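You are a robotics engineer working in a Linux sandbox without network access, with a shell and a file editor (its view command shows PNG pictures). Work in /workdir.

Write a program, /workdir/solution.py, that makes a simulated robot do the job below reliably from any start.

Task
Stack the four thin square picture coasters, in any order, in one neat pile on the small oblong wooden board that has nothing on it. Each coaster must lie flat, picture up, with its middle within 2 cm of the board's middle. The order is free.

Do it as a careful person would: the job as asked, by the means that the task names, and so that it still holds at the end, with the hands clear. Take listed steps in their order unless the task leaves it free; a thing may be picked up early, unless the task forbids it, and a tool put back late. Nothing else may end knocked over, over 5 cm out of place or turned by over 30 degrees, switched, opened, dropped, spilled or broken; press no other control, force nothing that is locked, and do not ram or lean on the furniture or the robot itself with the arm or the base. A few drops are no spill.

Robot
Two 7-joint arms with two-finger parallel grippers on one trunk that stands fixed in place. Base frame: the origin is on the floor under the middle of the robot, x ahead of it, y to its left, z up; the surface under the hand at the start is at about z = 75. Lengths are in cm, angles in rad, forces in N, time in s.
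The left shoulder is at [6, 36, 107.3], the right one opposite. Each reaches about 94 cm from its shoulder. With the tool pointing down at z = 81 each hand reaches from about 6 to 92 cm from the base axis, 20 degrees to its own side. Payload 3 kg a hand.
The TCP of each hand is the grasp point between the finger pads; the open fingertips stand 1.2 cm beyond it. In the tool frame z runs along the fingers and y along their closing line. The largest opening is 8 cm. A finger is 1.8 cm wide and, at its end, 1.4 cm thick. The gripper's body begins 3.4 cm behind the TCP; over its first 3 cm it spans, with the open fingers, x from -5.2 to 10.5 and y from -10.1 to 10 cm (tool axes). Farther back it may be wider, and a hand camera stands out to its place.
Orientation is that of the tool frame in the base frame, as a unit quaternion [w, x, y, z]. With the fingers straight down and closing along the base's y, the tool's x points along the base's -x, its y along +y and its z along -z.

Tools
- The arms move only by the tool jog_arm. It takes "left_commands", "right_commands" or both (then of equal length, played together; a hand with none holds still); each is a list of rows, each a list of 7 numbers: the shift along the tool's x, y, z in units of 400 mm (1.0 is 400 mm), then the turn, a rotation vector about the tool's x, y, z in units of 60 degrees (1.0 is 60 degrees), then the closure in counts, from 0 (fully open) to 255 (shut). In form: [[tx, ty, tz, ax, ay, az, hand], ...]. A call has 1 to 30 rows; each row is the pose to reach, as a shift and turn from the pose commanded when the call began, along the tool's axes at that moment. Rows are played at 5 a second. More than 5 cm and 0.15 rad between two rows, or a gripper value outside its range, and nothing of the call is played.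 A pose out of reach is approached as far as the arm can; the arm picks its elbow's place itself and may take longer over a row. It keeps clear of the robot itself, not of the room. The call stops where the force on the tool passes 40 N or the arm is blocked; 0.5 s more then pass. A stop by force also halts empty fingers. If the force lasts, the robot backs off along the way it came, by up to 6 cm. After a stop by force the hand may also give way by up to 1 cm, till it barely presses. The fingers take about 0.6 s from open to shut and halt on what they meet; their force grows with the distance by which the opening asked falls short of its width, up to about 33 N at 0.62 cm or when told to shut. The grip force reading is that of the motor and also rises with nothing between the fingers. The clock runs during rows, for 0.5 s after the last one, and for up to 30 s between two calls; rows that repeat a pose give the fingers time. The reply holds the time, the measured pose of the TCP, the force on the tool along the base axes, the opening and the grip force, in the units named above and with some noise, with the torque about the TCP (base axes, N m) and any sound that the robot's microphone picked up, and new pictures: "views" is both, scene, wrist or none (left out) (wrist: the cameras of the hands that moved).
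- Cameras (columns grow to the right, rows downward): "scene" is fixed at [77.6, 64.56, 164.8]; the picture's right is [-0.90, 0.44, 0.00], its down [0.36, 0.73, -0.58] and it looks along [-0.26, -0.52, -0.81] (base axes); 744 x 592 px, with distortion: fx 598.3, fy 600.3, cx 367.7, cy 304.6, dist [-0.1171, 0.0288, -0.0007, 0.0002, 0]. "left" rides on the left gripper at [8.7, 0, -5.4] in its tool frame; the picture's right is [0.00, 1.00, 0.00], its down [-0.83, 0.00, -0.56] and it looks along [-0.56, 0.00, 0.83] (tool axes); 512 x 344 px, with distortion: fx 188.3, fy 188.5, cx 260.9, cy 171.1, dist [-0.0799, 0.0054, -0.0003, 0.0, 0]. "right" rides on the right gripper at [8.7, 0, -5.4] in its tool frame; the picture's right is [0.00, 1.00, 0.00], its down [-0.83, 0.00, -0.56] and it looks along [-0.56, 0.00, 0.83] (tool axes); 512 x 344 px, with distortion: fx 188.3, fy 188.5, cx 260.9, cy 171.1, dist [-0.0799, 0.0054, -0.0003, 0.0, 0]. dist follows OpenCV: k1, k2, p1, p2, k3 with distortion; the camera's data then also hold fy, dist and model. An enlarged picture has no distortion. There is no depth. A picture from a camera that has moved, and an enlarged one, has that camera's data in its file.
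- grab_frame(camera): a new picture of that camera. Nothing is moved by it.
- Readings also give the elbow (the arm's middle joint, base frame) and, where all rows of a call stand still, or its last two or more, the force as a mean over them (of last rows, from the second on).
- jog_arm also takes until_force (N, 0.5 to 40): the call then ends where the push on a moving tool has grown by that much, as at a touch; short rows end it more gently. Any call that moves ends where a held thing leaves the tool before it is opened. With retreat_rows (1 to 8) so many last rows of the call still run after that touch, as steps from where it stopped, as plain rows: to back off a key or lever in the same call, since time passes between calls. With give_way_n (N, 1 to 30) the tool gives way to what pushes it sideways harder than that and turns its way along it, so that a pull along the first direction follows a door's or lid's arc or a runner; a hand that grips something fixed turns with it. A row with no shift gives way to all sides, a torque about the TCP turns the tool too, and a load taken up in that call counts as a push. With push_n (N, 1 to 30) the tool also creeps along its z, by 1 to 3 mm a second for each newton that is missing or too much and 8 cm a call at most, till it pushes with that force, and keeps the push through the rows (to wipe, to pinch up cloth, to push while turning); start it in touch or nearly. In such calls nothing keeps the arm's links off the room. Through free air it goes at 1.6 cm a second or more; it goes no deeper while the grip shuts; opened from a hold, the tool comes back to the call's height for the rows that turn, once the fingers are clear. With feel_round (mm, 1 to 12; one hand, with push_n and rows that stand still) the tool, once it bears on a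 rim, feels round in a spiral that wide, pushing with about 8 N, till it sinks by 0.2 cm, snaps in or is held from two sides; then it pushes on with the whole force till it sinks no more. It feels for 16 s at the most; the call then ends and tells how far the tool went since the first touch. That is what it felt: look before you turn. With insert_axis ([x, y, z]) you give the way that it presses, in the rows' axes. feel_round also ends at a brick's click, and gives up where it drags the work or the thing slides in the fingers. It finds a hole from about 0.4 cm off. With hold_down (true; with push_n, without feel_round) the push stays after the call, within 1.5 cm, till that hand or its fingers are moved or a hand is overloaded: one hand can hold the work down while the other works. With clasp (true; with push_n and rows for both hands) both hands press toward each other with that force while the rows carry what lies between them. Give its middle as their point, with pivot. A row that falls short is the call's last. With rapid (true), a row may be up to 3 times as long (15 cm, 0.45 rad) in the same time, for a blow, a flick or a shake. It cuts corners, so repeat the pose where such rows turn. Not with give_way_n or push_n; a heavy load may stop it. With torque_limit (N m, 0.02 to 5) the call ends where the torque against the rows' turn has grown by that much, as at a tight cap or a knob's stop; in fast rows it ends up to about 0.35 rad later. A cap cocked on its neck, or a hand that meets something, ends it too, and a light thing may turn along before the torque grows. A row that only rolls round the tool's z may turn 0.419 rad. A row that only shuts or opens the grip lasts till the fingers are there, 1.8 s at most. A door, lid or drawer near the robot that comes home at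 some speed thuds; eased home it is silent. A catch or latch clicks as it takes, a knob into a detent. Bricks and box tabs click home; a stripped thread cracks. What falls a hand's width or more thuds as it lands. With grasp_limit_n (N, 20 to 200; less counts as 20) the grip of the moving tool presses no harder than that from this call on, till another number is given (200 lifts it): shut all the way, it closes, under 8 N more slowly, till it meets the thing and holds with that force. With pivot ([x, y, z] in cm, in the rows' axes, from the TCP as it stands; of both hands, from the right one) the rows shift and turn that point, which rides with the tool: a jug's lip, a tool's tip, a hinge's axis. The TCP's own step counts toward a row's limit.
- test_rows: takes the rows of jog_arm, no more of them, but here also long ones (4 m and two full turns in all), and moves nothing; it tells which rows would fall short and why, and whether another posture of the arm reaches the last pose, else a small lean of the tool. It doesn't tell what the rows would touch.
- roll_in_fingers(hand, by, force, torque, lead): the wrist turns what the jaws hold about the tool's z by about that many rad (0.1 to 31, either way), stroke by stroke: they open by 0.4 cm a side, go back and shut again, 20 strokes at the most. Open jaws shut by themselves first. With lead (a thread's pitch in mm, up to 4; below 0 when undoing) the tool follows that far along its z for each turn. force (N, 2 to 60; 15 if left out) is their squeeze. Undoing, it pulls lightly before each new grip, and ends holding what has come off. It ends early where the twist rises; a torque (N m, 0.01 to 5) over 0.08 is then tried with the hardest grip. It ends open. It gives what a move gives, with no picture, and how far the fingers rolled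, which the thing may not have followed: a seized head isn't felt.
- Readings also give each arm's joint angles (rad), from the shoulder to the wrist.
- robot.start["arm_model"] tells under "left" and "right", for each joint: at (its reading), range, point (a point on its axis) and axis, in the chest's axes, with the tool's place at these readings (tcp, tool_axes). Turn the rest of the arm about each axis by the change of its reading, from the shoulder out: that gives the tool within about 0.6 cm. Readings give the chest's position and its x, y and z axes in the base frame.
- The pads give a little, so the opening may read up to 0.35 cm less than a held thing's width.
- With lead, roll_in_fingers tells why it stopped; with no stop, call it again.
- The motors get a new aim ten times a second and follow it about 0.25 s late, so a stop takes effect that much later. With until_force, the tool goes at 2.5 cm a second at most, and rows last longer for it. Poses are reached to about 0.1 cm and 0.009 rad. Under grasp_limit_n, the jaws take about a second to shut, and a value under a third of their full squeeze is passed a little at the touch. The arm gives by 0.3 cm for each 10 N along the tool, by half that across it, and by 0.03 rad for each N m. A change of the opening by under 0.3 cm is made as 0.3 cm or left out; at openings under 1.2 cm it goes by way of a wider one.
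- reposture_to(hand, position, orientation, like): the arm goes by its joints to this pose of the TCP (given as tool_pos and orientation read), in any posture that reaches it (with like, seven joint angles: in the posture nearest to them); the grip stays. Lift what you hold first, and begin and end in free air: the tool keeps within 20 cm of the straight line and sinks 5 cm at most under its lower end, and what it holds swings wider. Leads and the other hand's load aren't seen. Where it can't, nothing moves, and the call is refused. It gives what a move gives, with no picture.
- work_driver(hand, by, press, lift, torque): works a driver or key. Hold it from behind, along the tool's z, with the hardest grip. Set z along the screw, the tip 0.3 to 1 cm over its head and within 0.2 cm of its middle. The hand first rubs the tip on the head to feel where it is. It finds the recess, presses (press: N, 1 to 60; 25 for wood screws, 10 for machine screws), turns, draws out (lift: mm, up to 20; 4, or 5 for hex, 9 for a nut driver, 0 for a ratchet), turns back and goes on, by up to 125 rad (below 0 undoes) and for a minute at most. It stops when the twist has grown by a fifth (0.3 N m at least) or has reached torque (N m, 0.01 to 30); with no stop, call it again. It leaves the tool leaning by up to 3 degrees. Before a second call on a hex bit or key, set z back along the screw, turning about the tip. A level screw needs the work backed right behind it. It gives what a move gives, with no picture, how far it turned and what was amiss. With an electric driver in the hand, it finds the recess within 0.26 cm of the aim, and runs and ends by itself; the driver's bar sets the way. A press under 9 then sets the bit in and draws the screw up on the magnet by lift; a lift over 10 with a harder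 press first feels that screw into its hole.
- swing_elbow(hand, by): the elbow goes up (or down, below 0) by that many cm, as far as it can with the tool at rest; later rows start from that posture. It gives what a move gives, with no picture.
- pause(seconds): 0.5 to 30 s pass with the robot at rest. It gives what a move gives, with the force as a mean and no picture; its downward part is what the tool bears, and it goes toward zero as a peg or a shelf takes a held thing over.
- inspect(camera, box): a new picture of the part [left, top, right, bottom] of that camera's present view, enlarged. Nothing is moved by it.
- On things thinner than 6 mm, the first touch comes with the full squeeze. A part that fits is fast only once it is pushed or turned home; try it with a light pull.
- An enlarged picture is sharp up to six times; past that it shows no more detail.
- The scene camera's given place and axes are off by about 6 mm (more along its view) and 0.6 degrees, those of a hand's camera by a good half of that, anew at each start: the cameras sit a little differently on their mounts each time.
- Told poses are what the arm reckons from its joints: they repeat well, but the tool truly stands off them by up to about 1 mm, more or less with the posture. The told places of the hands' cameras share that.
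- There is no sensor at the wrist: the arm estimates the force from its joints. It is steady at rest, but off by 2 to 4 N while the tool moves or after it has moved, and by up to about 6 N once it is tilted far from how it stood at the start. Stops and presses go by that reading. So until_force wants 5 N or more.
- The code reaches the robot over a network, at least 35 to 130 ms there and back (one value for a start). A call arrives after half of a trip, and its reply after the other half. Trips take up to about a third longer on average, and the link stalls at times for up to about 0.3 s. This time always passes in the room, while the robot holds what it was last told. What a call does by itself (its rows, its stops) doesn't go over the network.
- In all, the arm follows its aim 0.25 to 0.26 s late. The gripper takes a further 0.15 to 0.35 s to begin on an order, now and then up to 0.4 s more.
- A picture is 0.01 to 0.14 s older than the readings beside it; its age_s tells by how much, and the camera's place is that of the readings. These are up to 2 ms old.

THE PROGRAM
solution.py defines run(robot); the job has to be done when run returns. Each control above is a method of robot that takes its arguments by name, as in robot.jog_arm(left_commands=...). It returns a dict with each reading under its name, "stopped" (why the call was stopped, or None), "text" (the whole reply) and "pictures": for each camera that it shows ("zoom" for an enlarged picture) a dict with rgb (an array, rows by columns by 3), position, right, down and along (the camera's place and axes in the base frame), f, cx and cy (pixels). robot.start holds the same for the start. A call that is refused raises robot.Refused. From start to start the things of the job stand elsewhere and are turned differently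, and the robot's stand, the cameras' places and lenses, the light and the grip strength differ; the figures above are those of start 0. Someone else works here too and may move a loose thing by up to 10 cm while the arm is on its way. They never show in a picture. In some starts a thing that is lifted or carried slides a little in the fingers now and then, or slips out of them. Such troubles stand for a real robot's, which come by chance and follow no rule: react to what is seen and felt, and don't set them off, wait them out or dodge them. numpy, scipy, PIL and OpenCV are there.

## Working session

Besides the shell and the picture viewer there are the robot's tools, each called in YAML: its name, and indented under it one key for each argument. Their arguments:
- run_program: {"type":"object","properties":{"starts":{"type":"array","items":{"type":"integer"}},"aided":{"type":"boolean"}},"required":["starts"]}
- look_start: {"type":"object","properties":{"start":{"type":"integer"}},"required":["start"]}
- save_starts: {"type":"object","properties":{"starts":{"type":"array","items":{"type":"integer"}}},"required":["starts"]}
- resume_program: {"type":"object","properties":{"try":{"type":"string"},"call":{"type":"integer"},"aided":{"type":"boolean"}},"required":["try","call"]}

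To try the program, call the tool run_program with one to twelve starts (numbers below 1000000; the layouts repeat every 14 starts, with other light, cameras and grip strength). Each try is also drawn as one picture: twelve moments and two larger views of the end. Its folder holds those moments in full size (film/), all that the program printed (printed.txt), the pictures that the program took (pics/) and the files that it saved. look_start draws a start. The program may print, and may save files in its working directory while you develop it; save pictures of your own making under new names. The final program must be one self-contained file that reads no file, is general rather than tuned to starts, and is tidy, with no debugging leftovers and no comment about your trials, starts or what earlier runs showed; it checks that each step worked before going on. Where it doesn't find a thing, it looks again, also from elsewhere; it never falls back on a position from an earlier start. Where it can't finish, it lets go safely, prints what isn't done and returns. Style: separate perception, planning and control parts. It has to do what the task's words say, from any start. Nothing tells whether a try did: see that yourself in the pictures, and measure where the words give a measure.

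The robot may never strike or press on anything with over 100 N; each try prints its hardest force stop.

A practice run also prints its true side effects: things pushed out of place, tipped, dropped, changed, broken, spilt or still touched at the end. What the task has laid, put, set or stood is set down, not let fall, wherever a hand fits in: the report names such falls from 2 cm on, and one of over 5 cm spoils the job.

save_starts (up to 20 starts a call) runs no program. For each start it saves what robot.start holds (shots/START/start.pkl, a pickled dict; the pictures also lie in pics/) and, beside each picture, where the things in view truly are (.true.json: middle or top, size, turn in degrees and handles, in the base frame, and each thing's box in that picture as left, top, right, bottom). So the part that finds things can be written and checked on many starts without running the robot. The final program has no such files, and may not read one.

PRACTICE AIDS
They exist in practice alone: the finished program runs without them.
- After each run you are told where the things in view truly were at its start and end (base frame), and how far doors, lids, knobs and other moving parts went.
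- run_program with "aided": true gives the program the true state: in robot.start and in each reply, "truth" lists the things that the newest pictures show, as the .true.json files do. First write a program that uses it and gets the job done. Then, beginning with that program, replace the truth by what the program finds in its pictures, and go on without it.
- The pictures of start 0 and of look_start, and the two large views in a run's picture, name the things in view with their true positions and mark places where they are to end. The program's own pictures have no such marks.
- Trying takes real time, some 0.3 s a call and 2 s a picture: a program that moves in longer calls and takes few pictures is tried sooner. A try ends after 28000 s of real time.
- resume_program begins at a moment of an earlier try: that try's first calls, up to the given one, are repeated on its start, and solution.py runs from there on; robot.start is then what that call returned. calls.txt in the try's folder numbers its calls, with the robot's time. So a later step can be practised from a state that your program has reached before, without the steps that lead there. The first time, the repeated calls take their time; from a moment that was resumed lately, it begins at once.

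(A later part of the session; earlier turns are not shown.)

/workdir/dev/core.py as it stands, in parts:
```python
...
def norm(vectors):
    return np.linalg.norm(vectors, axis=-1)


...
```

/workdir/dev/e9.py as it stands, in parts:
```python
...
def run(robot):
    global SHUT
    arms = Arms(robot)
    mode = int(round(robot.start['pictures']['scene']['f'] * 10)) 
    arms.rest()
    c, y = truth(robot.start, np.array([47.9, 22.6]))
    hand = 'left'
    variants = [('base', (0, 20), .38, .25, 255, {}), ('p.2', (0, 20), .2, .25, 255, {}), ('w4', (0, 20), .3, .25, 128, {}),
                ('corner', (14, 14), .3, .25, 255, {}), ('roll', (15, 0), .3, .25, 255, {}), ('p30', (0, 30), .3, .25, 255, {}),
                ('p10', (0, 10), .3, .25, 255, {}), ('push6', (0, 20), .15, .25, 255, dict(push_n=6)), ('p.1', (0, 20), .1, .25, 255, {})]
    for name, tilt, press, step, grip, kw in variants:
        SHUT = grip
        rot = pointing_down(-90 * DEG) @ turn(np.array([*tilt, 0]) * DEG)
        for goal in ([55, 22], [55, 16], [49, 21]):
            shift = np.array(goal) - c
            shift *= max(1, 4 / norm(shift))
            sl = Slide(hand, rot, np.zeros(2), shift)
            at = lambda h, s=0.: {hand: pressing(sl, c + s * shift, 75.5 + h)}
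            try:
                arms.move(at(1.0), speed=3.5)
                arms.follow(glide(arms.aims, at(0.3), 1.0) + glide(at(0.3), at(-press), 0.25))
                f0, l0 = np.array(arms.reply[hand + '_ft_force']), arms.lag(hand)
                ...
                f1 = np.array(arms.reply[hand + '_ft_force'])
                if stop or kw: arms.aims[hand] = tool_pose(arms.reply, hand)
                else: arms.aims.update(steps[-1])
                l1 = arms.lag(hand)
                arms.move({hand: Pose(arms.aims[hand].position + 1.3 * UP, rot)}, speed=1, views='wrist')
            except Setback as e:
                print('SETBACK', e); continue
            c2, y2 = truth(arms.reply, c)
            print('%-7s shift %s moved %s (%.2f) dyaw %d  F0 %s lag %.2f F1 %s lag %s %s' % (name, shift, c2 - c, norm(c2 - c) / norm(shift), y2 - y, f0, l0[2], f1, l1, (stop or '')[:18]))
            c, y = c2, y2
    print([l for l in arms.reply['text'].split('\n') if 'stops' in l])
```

```bash
cd /workdir && for s in 8 22 36; do head -9 runs/011_start$s/printed.txt; echo; done
```

```text
base    shift [ 7.1 -0.6] moved [ 3.5 -0.5] (0.50) dyaw 0  F0 [-0.6  4.4 12.8] lag 0.37 F1 [ 0.6  0.3 -0.6] lag [0. 0. 0.] stopped in row 18 
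base    shift [ 3.6 -6.1] moved [ 0.4 -0.5] (0.09) dyaw 0  F0 [-2.8  3.4 12.5] lag 0.37 F1 [ 0.   0.4 -0.8] lag [0. 0. 0.] stopped in row 5 (
base    shift [-3.91 -0.84] moved [-2.8 -0.7] (0.72) dyaw 0  F0 [-2.5  3.1 11.7] lag 0.40 F1 [6.2 1.4 9.4] lag [0.31 0.01 0.39] 
p.2     shift [6.  1.1] moved [5.3 0.8] (0.88) dyaw 0  F0 [-1.7  1.6  6.3] lag 0.22 F1 [-2.  -0.4  5. ] lag [0.01 0.   0.21] 
p.2     shift [ 0.7 -5.7] moved [ 0.7 -5. ] (0.88) dyaw 0  F0 [-0.5  2.   5.3] lag 0.21 F1 [0.  4.5 8.9] lag [0.09 0.13 0.2 ] 
p.2     shift [-6.   4.3] moved [-5.1  3.8] (0.86) dyaw 0  F0 [0.1 4.4 6.8] lag 0.22 F1 [ 4.5 -2.8  5.6] lag [ 0.12 -0.13  0.22] 
w4      shift [5.1 1.5] moved [4.9 1.4] (0.96) dyaw 0  F0 [-1.2  2.   8.2] lag 0.31 F1 [-2.6  0.6  8.5] lag [-0.04 -0.16  0.31] 
w4      shift [ 0.2 -5.9] moved [ 0.2 -5.6] (0.95) dyaw 0  F0 [-2.   1.9  8.8] lag 0.29 F1 [ 0.4  6.5 11.8] lag [0.12 0.18 0.33] 
w4      shift [-6.   4.7] moved [-5.3  4.4] (0.90) dyaw 0  F0 [-2.1  2.2  9. ] lag 0.30 F1 [ 4.3 -2.6  6.7] lag [ 0.19 -0.13  0.32] 

base    shift [ 7.1 -0.6] moved [ 2.2 -0.3] (0.31) dyaw 0  F0 [-2.6  2.1 13.1] lag 0.37 F1 [ 0.4 -0.5  1.2] lag [0. 0. 0.] stopped in row 12 
base    shift [ 4.9 -6.3] moved [ 3.  -3.9] (0.62) dyaw 0  F0 [-6.2  1.4 15.2] lag 0.36 F1 [-0.3 -1.6  0.7] lag [0. 0. 0.] stopped in row 21 
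base    shift [-4.1  2.6] moved [-3.8  2.3] (0.91) dyaw 0  F0 [-3.4  2.3 11.9] lag 0.39 F1 [ 4.  -3.1  9.4] lag [ 0.24 -0.25  0.38] 
p.2     shift [5.7 1.3] moved [5.1 1.1] (0.89) dyaw 0  F0 [-1.   0.7  5.6] lag 0.20 F1 [-2.7 -1.8  6.6] lag [-0.03 -0.13  0.21] 
p.2     shift [ 0.6 -5.8] moved [ 0.7 -5.4] (0.93) dyaw 0  F0 [-1.2  1.2  6.7] lag 0.20 F1 [-0.3  4.5  9.8] lag [0.03 0.03 0.21] 
p.2     shift [-6.1  4.6] moved [-5.7  4.2] (0.93) dyaw 0  F0 [-1.   0.6  5.4] lag 0.22 F1 [ 2.3 -2.2  5.8] lag [ 0.09 -0.12  0.19] 
w4      shift [5.6 1.4] moved [5.1 1.2] (0.91) dyaw 0  F0 [-3.2 -0.1  8.7] lag 0.31 F1 [-4.9 -1.4 10.1] lag [-0.05 -0.15  0.31] 
w4      shift [ 0.5 -5.8] moved [ 0.5 -5.7] (0.98) dyaw 0  F0 [-2.3  1.2  8.5] lag 0.31 F1 [-0.1  5.  11.9] lag [0.14 0.06 0.31] 
w4      shift [-6.   4.9] moved [-5.6  4.6] (0.94) dyaw -1  F0 [-2.   3.5  8. ] lag 0.32 F1 [ 2.3 -2.5  7.5] lag [ 0.2  -0.19  0.3 ] 

base    shift [ 7.1 -0.6] moved [ 1.4 -0.3] (0.20) dyaw 0  F0 [-2.7  3.6 12.9] lag 0.38 F1 [-0.4  1.7 -1.4] lag [0. 0. 0.] stopped in row 8 (
base    shift [ 5.7 -6.3] moved [ 0.3 -0.4] (0.06) dyaw 0  F0 [-2.3  3.7 15.1] lag 0.38 F1 [-1.4  2.1  2.8] lag [0. 0. 0.] stopped in row 5 (
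base    shift [-2.22 -3.33] moved [-1.9 -3. ] (0.89) dyaw 0  F0 [-3.2  4.2 13.5] lag 0.40 F1 [ 2.4  8.5 11.3] lag [0.16 0.16 0.38] 
p.2     shift [7.3 3.1] moved [6.5 2.6] (0.88) dyaw 0  F0 [-1.2  2.8  5.9] lag 0.20 F1 [-5.2 -0.4  6.6] lag [-0.12 -0.03  0.22] 
p.2     shift [ 0.8 -5.5] moved [ 0.9 -5.1] (0.93) dyaw 0  F0 [-1.2  2.8  7.3] lag 0.22 F1 [-1.2  7.1  8.6] lag [0.01 0.18 0.21] 
p.2     shift [-6.1  4.6] moved [-5.1  4. ] (0.85) dyaw 0  F0 [-4.2  2.3 10. ] lag 0.22 F1 [ 5.2 -1.9  7.3] lag [ 0.08 -0.16  0.21] 
w4      shift [5.  1.6] moved [4.6 1.4] (0.92) dyaw 0  F0 [-2.9  2.4  9.6] lag 0.32 F1 [-6.6 -1.8 12.9] lag [-0.15 -0.18  0.3 ] 
w4      shift [ 0.4 -5.8] moved [ 0.5 -5.5] (0.95) dyaw 0  F0 [-1.1  2.9 10.3] lag 0.31 F1 [-0.2  7.8 10.7] lag [0.09 0.2  0.3 ] 
w4      shift [-6.1  4.7] moved [-5.4  4.3] (0.90) dyaw 0  F0 [-1.7  4.6 12.3] lag 0.31 F1 [ 3.7 -2.4 10.5] lag [ 0.09 -0.26  0.31] 
```

```bash
cd /workdir && python3 - <<'EOF'
s=open('dev/e9.py').read()
a=s.index("    variants = ["); b=s.index("    for name, tilt")
s=s[:a]+"""    variants = [('w4p10', (0, 10), .38, .25, 128, {}), ('w4.38', (0, 20), .38, .25, 128, {}), ('w4.2', (0, 20), .2, .25, 128, {}), ('w4.2f', (0, 20), .2, .5, 128, {}),
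                ('w4p10.2', (0, 10), .2, .25, 128, {}), ('w2.2', (0, 20), .2, .25, 191, {}),
                ('cp10.2', (0, 10), .2, .25, 255, {}), ('c.2', (0, 20), .2, .25, 255, {}), ('c.2f', (0, 20), .2, .5, 255, {}), ('c.38f', (0, 20), .38, .5, 255, {}), ('corn.38', (14, 14), .38, .25, 255, {}), ('corn.2', (14, 14), .2, .25, 255, {})]
"""+s[b:]
s=s.replace("dyaw %d  F0 %s lag %.2f F1 %s lag %s %s' % (name, shift, c2 - c, norm(c2 - c) / norm(shift), y2 - y, f0, l0[2], f1, l1, (stop or '')[:18]))","dyaw %d lag %.2f %s' % (name, shift, c2 - c, norm(c2 - c) / norm(shift), y2 - y, l0[2], (stop or '')[:18]))")
open('dev/e9.py','w').write(s)
EOF
cat dev/core.py dev/e9.py > solution.py
```

```text
(no output)
```

run_program:
  starts: [8,22,36,50]
  aided: true

```text
start 8: the program ran to its end; ended at 310 s after 147 calls; force stops 9, the hardest at 40 N; side effects: none; picture: runs/012_start8/film.png
truly, at the start (base frame, cm): coaster middle [41.8, -41.6, 75.2], turned -70.0 degrees; fruit board middle [83.8, 3.8, 75.6], turned 143.0 degrees; coaster middle [45.4, 38.4, 75.2], turned -139.0 degrees; coaster middle [66.7, -14.7, 75.2], turned -22.0 degrees; coaster middle [47.9, 22.6, 75.2], turned 142.0 degrees; table sponge middle [68.5, -37.0, 76.7]; lid middle [82.0, -34.0, 84.9], turned -100.0 degrees; damson jam jar middle [82.0, -34.0, 80.1], turned -100.0 degrees; orange middle [78.3, 47.1, 79.2], turned 134.0 degrees; apple middle [72.2, 54.5, 78.9], turned 132.0 degrees; speckled bowl middle [78.2, 52.5, 79.1], turned 90.0 degrees
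truly, at the end (base frame, cm): coaster middle [41.8, -41.6, 75.2], turned -70.0 degrees; fruit board middle [83.8, 3.8, 75.6], turned 143.0 degrees; coaster middle [45.4, 38.4, 75.2], turned -139.0 degrees; coaster middle [66.7, -14.7, 75.2], turned -22.0 degrees; coaster middle [50.0, 20.4, 75.2], turned 143.0 degrees; table sponge middle [68.5, -37.0, 76.7]; lid middle [82.0, -34.0, 84.9], turned -100.0 degrees; damson jam jar middle [82.0, -34.0, 80.1], turned -100.0 degrees; cream jug middle [72.6, -57.2, 81.0], turned 150.0 degrees; shell dish middle [84.0, -46.0, 76.5], turned 90.0 degrees; orange middle [78.3, 47.1, 79.2], turned 134.0 degrees; apple middle [72.2, 54.5, 78.9], turned 132.0 degrees; speckled bowl middle [78.2, 52.5, 79.1], turned 90.0 degrees; walnut middle [95.3, -43.0, 76.3], turned -117.0 degrees
) dyaw 0 lag 0.41 stopped in row 9 (
w4p10   shift [-10.3   1.1] moved [-0.3  0. ] (0.03) dyaw 0 lag 0.40 stopped in row 4 (
w4.38   shift [-4.   2.1] moved [-3.6  1.9] (0.90) dyaw 0 lag 0.40 
w4.38   shift [-0.4 -5.8] moved [-0.2 -5.3] (0.91) dyaw 0 lag 0.40 
w4.38   shift [-6.2  4.5] moved [-5.8  4.2] (0.93) dyaw -1 lag 0.38 
w4.2    shift [5.6 1.3] moved [5.1 1.2] (0.91) dyaw 0 lag 0.21 
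w4.2    shift [ 0.5 -5.9] moved [ 0.4 -5.5] (0.93) dyaw 0 lag 0.22 
w4.2    shift [-5.9  4.6] moved [-5.3  4.2] (0.90) dyaw 0 lag 0.22 
w4.2f   shift [5.4 1.4] moved [1.9 0.4] (0.35) dyaw 0 lag 0.22 stopped in row 9 (
w4.2f   shift [ 3.5 -5. ] moved [ 2.3 -3.1] (0.63) dyaw 0 lag 0.20 
w4.2f   shift [-4.8  3.1] moved [-2.8  2. ] (0.60) dyaw 0 lag 0.21 
w4p10.2 shift [4.  2.1] moved [3.7 1.9] (0.92) dyaw 0 lag 0.20 
w4p10.2 shift [ 0.3 -5.8] moved [ 0.3 -5.1] (0.88) dyaw 0 lag 0.22 
w4p10.2 shift [-6.   4.3] moved [-5.1  3.9] (0.87) dyaw 0 lag 0.22 
w2.2    shift [5.1 1.4] moved [4.8 1.3] (0.94) dyaw 0 lag 0.22 
w2.2    shift [ 0.3 -5.9] moved [ 0.3 -5.6] (0.95) dyaw 0 lag 0.21 
w2.2    shift [-6.   4.7] moved [-5.3  4.4] (0.90) dyaw 0 lag 0.21 
cp10.2  shift [5.3 1.3] moved [3.9 0.7] (0.73) dyaw 0 lag 0.22 stopped in row 22 
cp10.2  shift [ 1.4 -5.4] moved [ 1.3 -4.8] (0.89) dyaw 0 lag 0.22 
cp10.2  shift [-5.9  4.4] moved [-5.4  4.1] (0.92) dyaw 0 lag 0.21 
c.2     shift [5.5 1.3] moved [4.  0.9] (0.73) dyaw 0 lag 0.23 stopped in row 20 
c.2     shift [ 1.5 -5.6] moved [ 1.3 -4.6] (0.82) dyaw 0 lag 0.21 
c.2     shift [-5.8  4. ] moved [-4.2  2.9] (0.72) dyaw 0 lag 0.20 
c.2f    shift [4.4 2.1] moved [2.4 0.9] (0.53) dyaw -1 lag 0.20 stopped in row 10 
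c.2f    shift [ 2.  -4.8] moved [ 1.5 -3.2] (0.68) dyaw 1 lag 0.20 
c.2f    shift [-5.5  3.4] moved [-3.2  2.1] (0.59) dyaw 0 lag 0.20 
c.38f   shift [3.7 2.3] moved [0.8 0.2] (0.19) dyaw 0 lag 0.39 stopped in row 5 (
c.38f   shift [ 2.9 -3.9] moved [ 0.4 -0.4] (0.12) dyaw 0 lag 0.40 stopped in row 3 (
c.38f   shift [-3.68  1.58] moved [-1.7  0.8] (0.47) dyaw 0 lag 0.39 
corn.38 shift [4.2 1.7] moved [1.  0.2] (0.23) dyaw 0 lag 0.39 stopped in row 8 (
corn.38 shift [ 3.2 -4.5] moved [ 2.5 -4. ] (0.85) dyaw 0 lag 0.38 
corn.38 shift [-5.3  4.5] moved [-4.7  4. ] (0.89) dyaw 0 lag 0.39 
corn.2  shift [5.4 1.5] moved [4.3 1.2] (0.80) dyaw 1 lag 0.22 
corn.2  shift [ 1.1 -5.7] moved [ 0.8 -5.4] (0.94) dyaw 0 lag 0.20 
corn.2  shift [-5.7  4.7] moved [-4.7  4.1] (0.84) dyaw 0 lag 0.19 
['stops so far: 9, the hardest at 40 N']

start 22: the program ran to its end; ended at 305 s after 147 calls; force stops 8, the hardest at 40 N; side effects: none; picture: runs/012_start22/film.png
truly, at the start (base frame, cm): coaster middle [41.8, -41.6, 75.2], turned -70.0 degrees; fruit board middle [83.8, 3.8, 75.6], turned 143.0 degrees; coaster middle [45.4, 38.4, 75.2], turned -139.0 degrees; coaster middle [66.7, -14.7, 75.2], turned -22.0 degrees; coaster middle [47.9, 22.6, 75.2], turned 142.0 degrees; table sponge middle [68.5, -37.0, 76.7]; lid middle [82.0, -34.0, 84.9], turned -100.0 degrees; damson jam jar middle [82.0, -34.0, 80.1], turned -100.0 degrees; orange middle [78.3, 47.1, 79.2], turned 134.0 degrees; apple middle [72.2, 54.5, 78.9], turned 132.0 degrees; cream jug middle [72.6, -57.2, 81.0], turned 150.0 degrees; shell dish middle [84.0, -46.0, 76.5], turned 90.0 degrees; speckled bowl middle [78.2, 52.5, 79.1], turned 90.0 degrees
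truly, at the end (base frame, cm): coaster middle [41.8, -41.6, 75.2], turned -70.0 degrees; fruit board middle [83.8, 3.8, 75.6], turned 143.0 degrees; coaster middle [45.4, 38.4, 75.2], turned -139.0 degrees; coaster middle [66.7, -14.7, 75.2], turned -22.0 degrees; coaster middle [50.4, 20.2, 75.2], turned 141.0 degrees; table sponge middle [68.5, -37.0, 76.7]; lid middle [82.0, -34.0, 84.9], turned -100.0 degrees; damson jam jar middle [82.0, -34.0, 80.1], turned -100.0 degrees; cream jug middle [72.6, -57.2, 81.0], turned 150.0 degrees; shell dish middle [84.0, -46.0, 76.5], turned 90.0 degrees; orange middle [78.3, 47.1, 79.2], turned 134.0 degrees; apple middle [72.2, 54.5, 78.9], turned 132.0 degrees; speckled bowl middle [78.2, 52.5, 79.1], turned 90.0 degrees; walnut middle [95.3, -43.0, 76.3], turned -117.0 degrees
-6.5] moved [ 0.3 -0.3] (0.05) dyaw 0 lag 0.39 stopped in row 4 (
w4p10   shift [ 1.26 -3.79] moved [ 0.6 -1.5] (0.40) dyaw 0 lag 0.38 stopped in row 10 
w4.38   shift [5.8 1.3] moved [0.7 0. ] (0.12) dyaw 0 lag 0.38 stopped in row 6 (
w4.38   shift [ 5.1 -4.7] moved [ 0.4 -0.5] (0.09) dyaw 0 lag 0.39 stopped in row 5 (
w4.38   shift [-3.41  2.1 ] moved [-3.   1.9] (0.89) dyaw 0 lag 0.39 
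w4.2    shift [ 7.7 -0.1] moved [ 1.  -0.2] (0.13) dyaw 0 lag 0.22 stopped in row 7 (
w4.2    shift [ 6.7 -5.9] moved [ 5.8 -5.1] (0.87) dyaw 0 lag 0.22 
w4.2    shift [-5.1  4.2] moved [-4.7  3.9] (0.92) dyaw -1 lag 0.23 
w4.2f   shift [5.6 1.3] moved [3.5 0.7] (0.62) dyaw 1 lag 0.22 
w4.2f   shift [ 2.1 -5.4] moved [ 1.5 -3.5] (0.66) dyaw 0 lag 0.21 
w4.2f   shift [-5.4  3.1] moved [-3.7  2.2] (0.69) dyaw -1 lag 0.20 
w4p10.2 shift [4.3 1.9] moved [4.2 1.8] (0.97) dyaw 0 lag 0.23 
w4p10.2 shift [ 0.1 -5.9] moved [ 0.1 -5.5] (0.93) dyaw 0 lag 0.19 
w4p10.2 shift [-6.   4.6] moved [-5.4  4.2] (0.90) dyaw 0 lag 0.23 
w2.2    shift [5.4 1.4] moved [5.1 1.2] (0.94) dyaw 0 lag 0.20 
w2.2    shift [ 0.3 -5.8] moved [ 0.2 -5.5] (0.95) dyaw 0 lag 0.18 
w2.2    shift [-5.9  4.7] moved [-4.7  4.1] (0.83) dyaw 0 lag 0.19 
cp10.2  shift [4.8 1.6] moved [1.  0.1] (0.20) dyaw 0 lag 0.21 stopped in row 7 (
cp10.2  shift [ 3.8 -4.5] moved [ 3.4 -4.2] (0.92) dyaw 0 lag 0.21 
cp10.2  shift [-5.6  4.7] moved [-4.7  4.1] (0.85) dyaw 0 lag 0.19 
c.2     shift [5.1 1.6] moved [4.8 1.3] (0.93) dyaw 0 lag 0.20 
c.2     shift [ 0.3 -5.7] moved [ 0.3 -5. ] (0.88) dyaw 0 lag 0.20 
c.2     shift [-6.   4.3] moved [-5.2  3.9] (0.88) dyaw 0 lag 0.21 
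c.2f    shift [5.2 1.4] moved [3.4 0.7] (0.64) dyaw 1 lag 0.20 
c.2f    shift [ 1.8 -5.3] moved [ 1.6 -4.1] (0.79) dyaw 0 lag 0.21 
c.2f    shift [-5.8  3.8] moved [-2.4  1.9] (0.44) dyaw 0 lag 0.22 
c.38f   shift [2.67 2.98] moved [2.4 2.2] (0.81) dyaw 0 lag 0.38 
c.38f   shift [ 0.2 -5.3] moved [ 0.3 -3.9] (0.74) dyaw -1 lag 0.38 
c.38f   shift [-6.1  3.6] moved [-2.1  1.5] (0.36) dyaw 0 lag 0.37 stopped in row 14 
corn.38 shift [2.17 3.36] moved [1.7 2.8] (0.82) dyaw -1 lag 0.37 
corn.38 shift [ 0.3 -5.7] moved [ 0.2 -4.7] (0.82) dyaw 1 lag 0.37 
corn.38 shift [-5.9  4. ] moved [-5.1  3.6] (0.88) dyaw 0 lag 0.36 
corn.2  shift [5.2 1.4] moved [4.7 1.2] (0.90) dyaw 0 lag 0.20 
corn.2  shift [ 0.5 -5.8] moved [ 0.3 -5. ] (0.86) dyaw 1 lag 0.21 
corn.2  shift [-5.8  4.2] moved [-4.4  3.4] (0.78) dyaw -1 lag 0.21 
['stops so far: 8, the hardest at 40 N']

start 36: the program ran to its end; ended at 294 s after 147 calls; force stops 11, the hardest at 40 N; side effects: none; picture: runs/012_start36/film.png
truly, at the start (base frame, cm): coaster middle [41.8, -41.6, 75.2], turned -70.0 degrees; fruit board middle [83.8, 3.8, 75.6], turned 143.0 degrees; coaster middle [45.4, 38.4, 75.2], turned -139.0 degrees; coaster middle [66.7, -14.7, 75.2], turned -22.0 degrees; coaster middle [47.9, 22.6, 75.2], turned 142.0 degrees; table sponge middle [68.5, -37.0, 76.7]; lid middle [82.0, -34.0, 84.9], turned -100.0 degrees; damson jam jar middle [82.0, -34.0, 80.1], turned -100.0 degrees; shell dish middle [84.0, -46.0, 76.5], turned 90.0 degrees; cream jug middle [72.6, -57.2, 81.0], turned 150.0 degrees; walnut middle [96.2, -32.6, 76.3], turned -17.0 degrees
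truly, at the end (base frame, cm): coaster middle [41.8, -41.6, 75.2], turned -70.0 degrees; fruit board middle [83.8, 3.8, 75.6], turned 143.0 degrees; coaster middle [45.4, 38.4, 75.2], turned -139.0 degrees; coaster middle [66.7, -14.7, 75.2], turned -22.0 degrees; coaster middle [51.0, 19.7, 75.2], turned 144.0 degrees; table sponge middle [68.5, -37.0, 76.7]; lid middle [82.0, -34.0, 84.9], turned -100.0 degrees; damson jam jar middle [82.0, -34.0, 80.1], turned -100.0 degrees; cream jug middle [72.6, -57.2, 81.0], turned 150.0 degrees; shell dish middle [84.0, -46.0, 76.5], turned 90.0 degrees; orange middle [78.3, 47.1, 79.2], turned 134.0 degrees; apple middle [72.2, 54.5, 78.9], turned 132.0 degrees; speckled bowl middle [78.2, 52.5, 79.1], turned 90.0 degrees; walnut middle [95.3, -43.0, 76.3], turned -117.0 degrees
ow 5 (
w4p10   shift [-1.1  7.9] moved [-0.7  6.8] (0.86) dyaw 0 lag 0.39 
w4.38   shift [5.6 2.1] moved [0.9 0.2] (0.15) dyaw 0 lag 0.35 stopped in row 7 (
w4.38   shift [ 4.7 -4.1] moved [ 0.8 -0.5] (0.15) dyaw 0 lag 0.39 stopped in row 6 (
w4.38   shift [-3.33  2.22] moved [-3.  2.] (0.90) dyaw 0 lag 0.37 
w4.2    shift [6.9 0.4] moved [6.4 0.3] (0.93) dyaw 0 lag 0.21 
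w4.2    shift [ 0.5 -5.9] moved [ 0.5 -5.6] (0.95) dyaw 0 lag 0.21 
w4.2    shift [-6.   4.7] moved [-5.4  4.3] (0.91) dyaw 0 lag 0.20 
w4.2f   shift [5.4 1.4] moved [1.4 0.2] (0.25) dyaw 0 lag 0.21 stopped in row 7 (
w4.2f   shift [ 4.  -4.8] moved [ 2.7 -3.2] (0.67) dyaw 0 lag 0.21 
w4.2f   shift [-4.7  3.4] moved [-3.1  2.4] (0.68) dyaw -1 lag 0.20 
w4p10.2 shift [4.4 2. ] moved [0.2 0. ] (0.04) dyaw 0 lag 0.22 stopped in row 3 (
w4p10.2 shift [ 4.2 -4. ] moved [ 4.  -3.9] (0.96) dyaw 0 lag 0.22 
w4p10.2 shift [-5.8  4.9] moved [-5.1  4.5] (0.90) dyaw 0 lag 0.20 
w2.2    shift [5.3 1.4] moved [4.6 1. ] (0.86) dyaw 0 lag 0.23 
w2.2    shift [ 0.7 -5.6] moved [ 0.7 -5.3] (0.95) dyaw 0 lag 0.22 
w2.2    shift [-6.   4.7] moved [-5.2  4.3] (0.89) dyaw 0 lag 0.21 
cp10.2  shift [5.2 1.4] moved [1.7 0.3] (0.32) dyaw 0 lag 0.20 stopped in row 12 
cp10.2  shift [ 3.5 -4.9] moved [ 3.1 -4.3] (0.88) dyaw 0 lag 0.20 
cp10.2  shift [-5.6  4.4] moved [-4.3  3.6] (0.79) dyaw 0 lag 0.19 
c.2     shift [4.7 1.8] moved [4.3 1.6] (0.91) dyaw 0 lag 0.22 
c.2     shift [ 0.4 -5.8] moved [ 0.5 -5.2] (0.90) dyaw 0 lag 0.22 
c.2     shift [-6.1  4.4] moved [-4.5  3.5] (0.76) dyaw 0 lag 0.20 
c.2f    shift [4.4 1.9] moved [1.  0.4] (0.22) dyaw 0 lag 0.21 stopped in row 7 (
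c.2f    shift [ 3.4 -4.5] moved [ 2.6 -3.2] (0.73) dyaw 0 lag 0.21 
c.2f    shift [-5.2  3.7] moved [-2.2  1.8] (0.45) dyaw 1 lag 0.22 
c.38f   shift [3.  2.9] moved [0.1 0. ] (0.02) dyaw 0 lag 0.39 stopped in row 3 (
c.38f   shift [ 2.9 -3.1] moved [ 1.4 -1.3] (0.45) dyaw 0 lag 0.37 stopped in row 7 (
c.38f   shift [-4.5  3.2] moved [-2.3  1.9] (0.54) dyaw 0 lag 0.38 
corn.38 shift [3.8 2.3] moved [0.1 0. ] (0.02) dyaw 0 lag 0.37 stopped in row 3 (
corn.38 shift [ 3.7 -3.7] moved [ 0.4 -0.4] (0.11) dyaw 0 lag 0.37 stopped in row 5 (
corn.38 shift [-3.38  2.13] moved [-2.8  1.8] (0.83) dyaw 0 lag 0.37 
corn.2  shift [6.1 0.9] moved [5.4 0.8] (0.89) dyaw 0 lag 0.22 
corn.2  shift [ 0.7 -5.9] moved [ 0.6 -5.3] (0.90) dyaw 1 lag 0.22 
corn.2  shift [-5.9  4.4] moved [-3.9  3.1] (0.68) dyaw 0 lag 0.20 
['stops so far: 11, the hardest at 40 N']

start 50: the program ran to its end; ended at 281 s after 147 calls; force stops 16, the hardest at 40 N; side effects: none; picture: runs/012_start50/film.png
truly, at the start (base frame, cm): coaster middle [41.8, -41.6, 75.2], turned -70.0 degrees; fruit board middle [83.8, 3.8, 75.6], turned 143.0 degrees; coaster middle [45.4, 38.4, 75.2], turned -139.0 degrees; coaster middle [66.7, -14.7, 75.2], turned -22.0 degrees; coaster middle [47.9, 22.6, 75.2], turned 142.0 degrees; lid middle [82.0, -34.0, 84.9], turned -100.0 degrees; table sponge middle [68.5, -37.0, 76.7]; orange middle [78.3, 47.1, 79.2], turned 134.0 degrees; damson jam jar middle [82.0, -34.0, 80.1], turned -100.0 degrees; apple middle [72.2, 54.5, 78.9], turned 132.0 degrees; speckled bowl middle [78.2, 52.5, 79.1], turned 90.0 degrees; clementine middle [82.9, 52.0, 78.2], turned 129.0 degrees; shell dish middle [84.0, -46.0, 76.5], turned 90.0 degrees; lemon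 middle [82.8, 58.6, 78.5], turned 124.0 degrees; cream jug middle [72.6, -57.2, 81.0], turned 150.0 degrees; walnut middle [96.2, -32.6, 76.3], turned -17.0 degrees
truly, at the end (base frame, cm): coaster middle [41.8, -41.6, 75.2], turned -70.0 degrees; fruit board middle [83.8, 3.8, 75.6], turned 143.0 degrees; coaster middle [45.4, 38.4, 75.2], turned -139.0 degrees; coaster middle [66.7, -14.7, 75.2], turned -22.0 degrees; coaster middle [49.8, 20.4, 75.2], turned 141.0 degrees; table sponge middle [68.5, -37.0, 76.7]; lid middle [82.0, -34.0, 84.9], turned -100.0 degrees; damson jam jar middle [82.0, -34.0, 80.1], turned -100.0 degrees; cream jug middle [72.6, -57.2, 81.0], turned 150.0 degrees; shell dish middle [84.0, -46.0, 76.5], turned 90.0 degrees; orange middle [78.3, 47.1, 79.2], turned 134.0 degrees; speckled bowl middle [78.2, 52.5, 79.1], turned 90.0 degrees; walnut middle [95.3, -43.0, 76.3], turned -117.0 degrees

w4.38   shift [5.4 0.9] moved [2.1 0.2] (0.39) dyaw 0 lag 0.42 stopped in row 12 
w4.38   shift [ 3.3 -5.3] moved [ 0.5 -0.6] (0.13) dyaw 0 lag 0.39 stopped in row 6 (
w4.38   shift [-3.98  0.37] moved [-3.6  0.3] (0.90) dyaw 0 lag 0.40 
w4.2    shift [6.4 1. ] moved [0.7 0. ] (0.11) dyaw 0 lag 0.22 stopped in row 6 (
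w4.2    shift [ 5.7 -5. ] moved [ 5.2 -4.4] (0.90) dyaw 0 lag 0.23 
w4.2    shift [-5.5  4.4] moved [-4.9  3.9] (0.89) dyaw 0 lag 0.24 
w4.2f   shift [5.4 1.5] moved [2.6 0.6] (0.48) dyaw 0 lag 0.22 stopped in row 10 
w4.2f   shift [ 2.8 -5.1] moved [ 2.2 -3.9] (0.77) dyaw 0 lag 0.25 
w4.2f   shift [-5.4  3.8] moved [-3.8  2.8] (0.71) dyaw -1 lag 0.24 
w4p10.2 shift [4.4 2. ] moved [4.  1.8] (0.91) dyaw 0 lag 0.24 
w4p10.2 shift [ 0.4 -5.8] moved [ 0.4 -3.6] (0.62) dyaw 0 lag 0.23 stopped in row 18 
w4p10.2 shift [-6.   2.8] moved [-5.1  2.4] (0.85) dyaw 0 lag 0.24 
w2.2    shift [5.1 1.4] moved [4.7 1.1] (0.91) dyaw 0 lag 0.25 
w2.2    shift [ 0.4 -5.7] moved [ 0.4 -5.6] (0.98) dyaw 0 lag 0.25 
w2.2    shift [-6.   4.9] moved [-5.4  4.5] (0.91) dyaw 0 lag 0.23 
cp10.2  shift [5.4 1.4] moved [ 0.  -0.1] (0.02) dyaw -1 lag 0.23 stopped in row 3 (
cp10.2  shift [ 5.4 -4.5] moved [0.1 0. ] (0.01) dyaw 0 lag 0.23 stopped in row 3 (
cp10.2  shift [-3.25  2.32] moved [-2.7  2. ] (0.84) dyaw 1 lag 0.25 
c.2     shift [ 8.  -0.5] moved [ 7.3 -0.6] (0.91) dyaw 0 lag 0.23 
c.2     shift [ 0.7 -5.9] moved [ 0.7 -5.5] (0.93) dyaw -1 lag 0.24 
c.2     shift [-6.   4.6] moved [-5.5  4.2] (0.92) dyaw 0 lag 0.25 
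c.2f    shift [5.5 1.4] moved [0.8 0. ] (0.14) dyaw 0 lag 0.23 stopped in row 5 (
c.2f    shift [ 4.7 -4.6] moved [ 1.4 -1.3] (0.29) dyaw 0 lag 0.24 stopped in row 8 (
c.2f    shift [-3.38  2.13] moved [-2.4  1.5] (0.71) dyaw 1 lag 0.24 
c.38f   shift [5.7 1.2] moved [0.2 0. ] (0.03) dyaw 0 lag 0.41 stopped in row 2 (
c.38f   shift [ 5.5 -4.8] moved [ 0.9 -0.8] (0.16) dyaw 0 lag 0.41 stopped in row 6 (
c.38f   shift [-3.25  2.32] moved [-2.1  1.6] (0.66) dyaw 0 lag 0.41 
corn.38 shift [6.7 0.4] moved [ 0.6 -0.1] (0.09) dyaw 0 lag 0.37 stopped in row 5 (
corn.38 shift [ 6.1 -5.5] moved [ 1.4 -1.5] (0.25) dyaw 0 lag 0.40 stopped in row 12 
corn.38 shift [-3.17  2.44] moved [-2.6  2.1] (0.84) dyaw 0 lag 0.39 
corn.2  shift [ 7.3 -0.1] moved [ 6.1 -0.2] (0.84) dyaw 0 lag 0.23 
corn.2  shift [ 1.2 -5.9] moved [ 1.  -5.3] (0.90) dyaw 0 lag 0.24 
corn.2  shift [-5.8  4.4] moved [-5.   3.8] (0.86) dyaw 0 lag 0.23 
['stops so far: 16, the hardest at 40 N']
```

```bash
cd /workdir && cat runs/012_start*/printed.txt | sort -s -k1,1 | awk '{n[$1]++; if ($0 ~ /stopped/) s[$1]++; else {match($0,/\([0-9.]+\)/); f[$1]=f[$1]" "substr($0,RSTART+1,RLENGTH-2)}} END {for (k in n) print k, n[k], s[k]+0, f[k]}' | sort
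```

```text
['stops 4 0     
c.2 12 1  0.93 0.88 0.88 0.91 0.90 0.76 0.91 0.93 0.92 0.82 0.72
c.2f 12 4  0.64 0.79 0.44 0.73 0.45 0.71 0.68 0.59
c.38f 12 7  0.81 0.74 0.54 0.66 0.47
corn.2 12 0  0.90 0.86 0.78 0.89 0.90 0.68 0.84 0.90 0.86 0.80 0.94 0.84
corn.38 12 5  0.82 0.82 0.88 0.83 0.84 0.85 0.89
cp10.2 12 5  0.92 0.85 0.88 0.79 0.84 0.89 0.92
w2.2 12 0  0.94 0.95 0.83 0.86 0.95 0.89 0.91 0.98 0.91 0.94 0.95 0.90
w4.2 12 2  0.87 0.92 0.93 0.95 0.91 0.90 0.89 0.91 0.93 0.90
w4.2f 12 3  0.62 0.66 0.69 0.67 0.68 0.77 0.71 0.63 0.60
w4.38 12 6  0.89 0.90 0.90 0.90 0.91 0.93
w4p10 12 9  1.37 0.86 1.74
w4p10.2 12 2  0.97 0.93 0.90 0.96 0.90 0.91 0.85 0.92 0.88 0.87
```

```bash
cd /workdir && python3 - <<'EOF'
s=open('dev/e9.py').read()
a=s.index("    variants = ["); b=s.index("    for name, tilt")
s=s[:a]+"""    U = dict(until_force=22)
    variants = [('c20s.15', (0, 20), .17, .15, 255, U), ('c20s.2', (0, 20), .17, .2, 255, U), ('c30s.2', (0, 30), .17, .2, 255, U), ('corns.2', (14, 14), .17, .2, 255, U),
       ('w2s.2', (0, 20), .17, .2, 191, U), ('c10s.15', (0, 10), .17, .15, 255, U), ('c20p.1', (0, 20), .1, .2, 255, U), ('c10s.15n', (0, 10), .17, .15, 255, {})]
"""+s[b:]
s=s.replace("for goal in ([55, 22], [55, 16], [49, 21]):","for goal in ([53, 22], [57, 20], [53, 21], [49, 22]):")
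open('dev/e9.py','w').write(s)
EOF
cat dev/core.py dev/e9.py > solution.py
```

```text
(no output)
```

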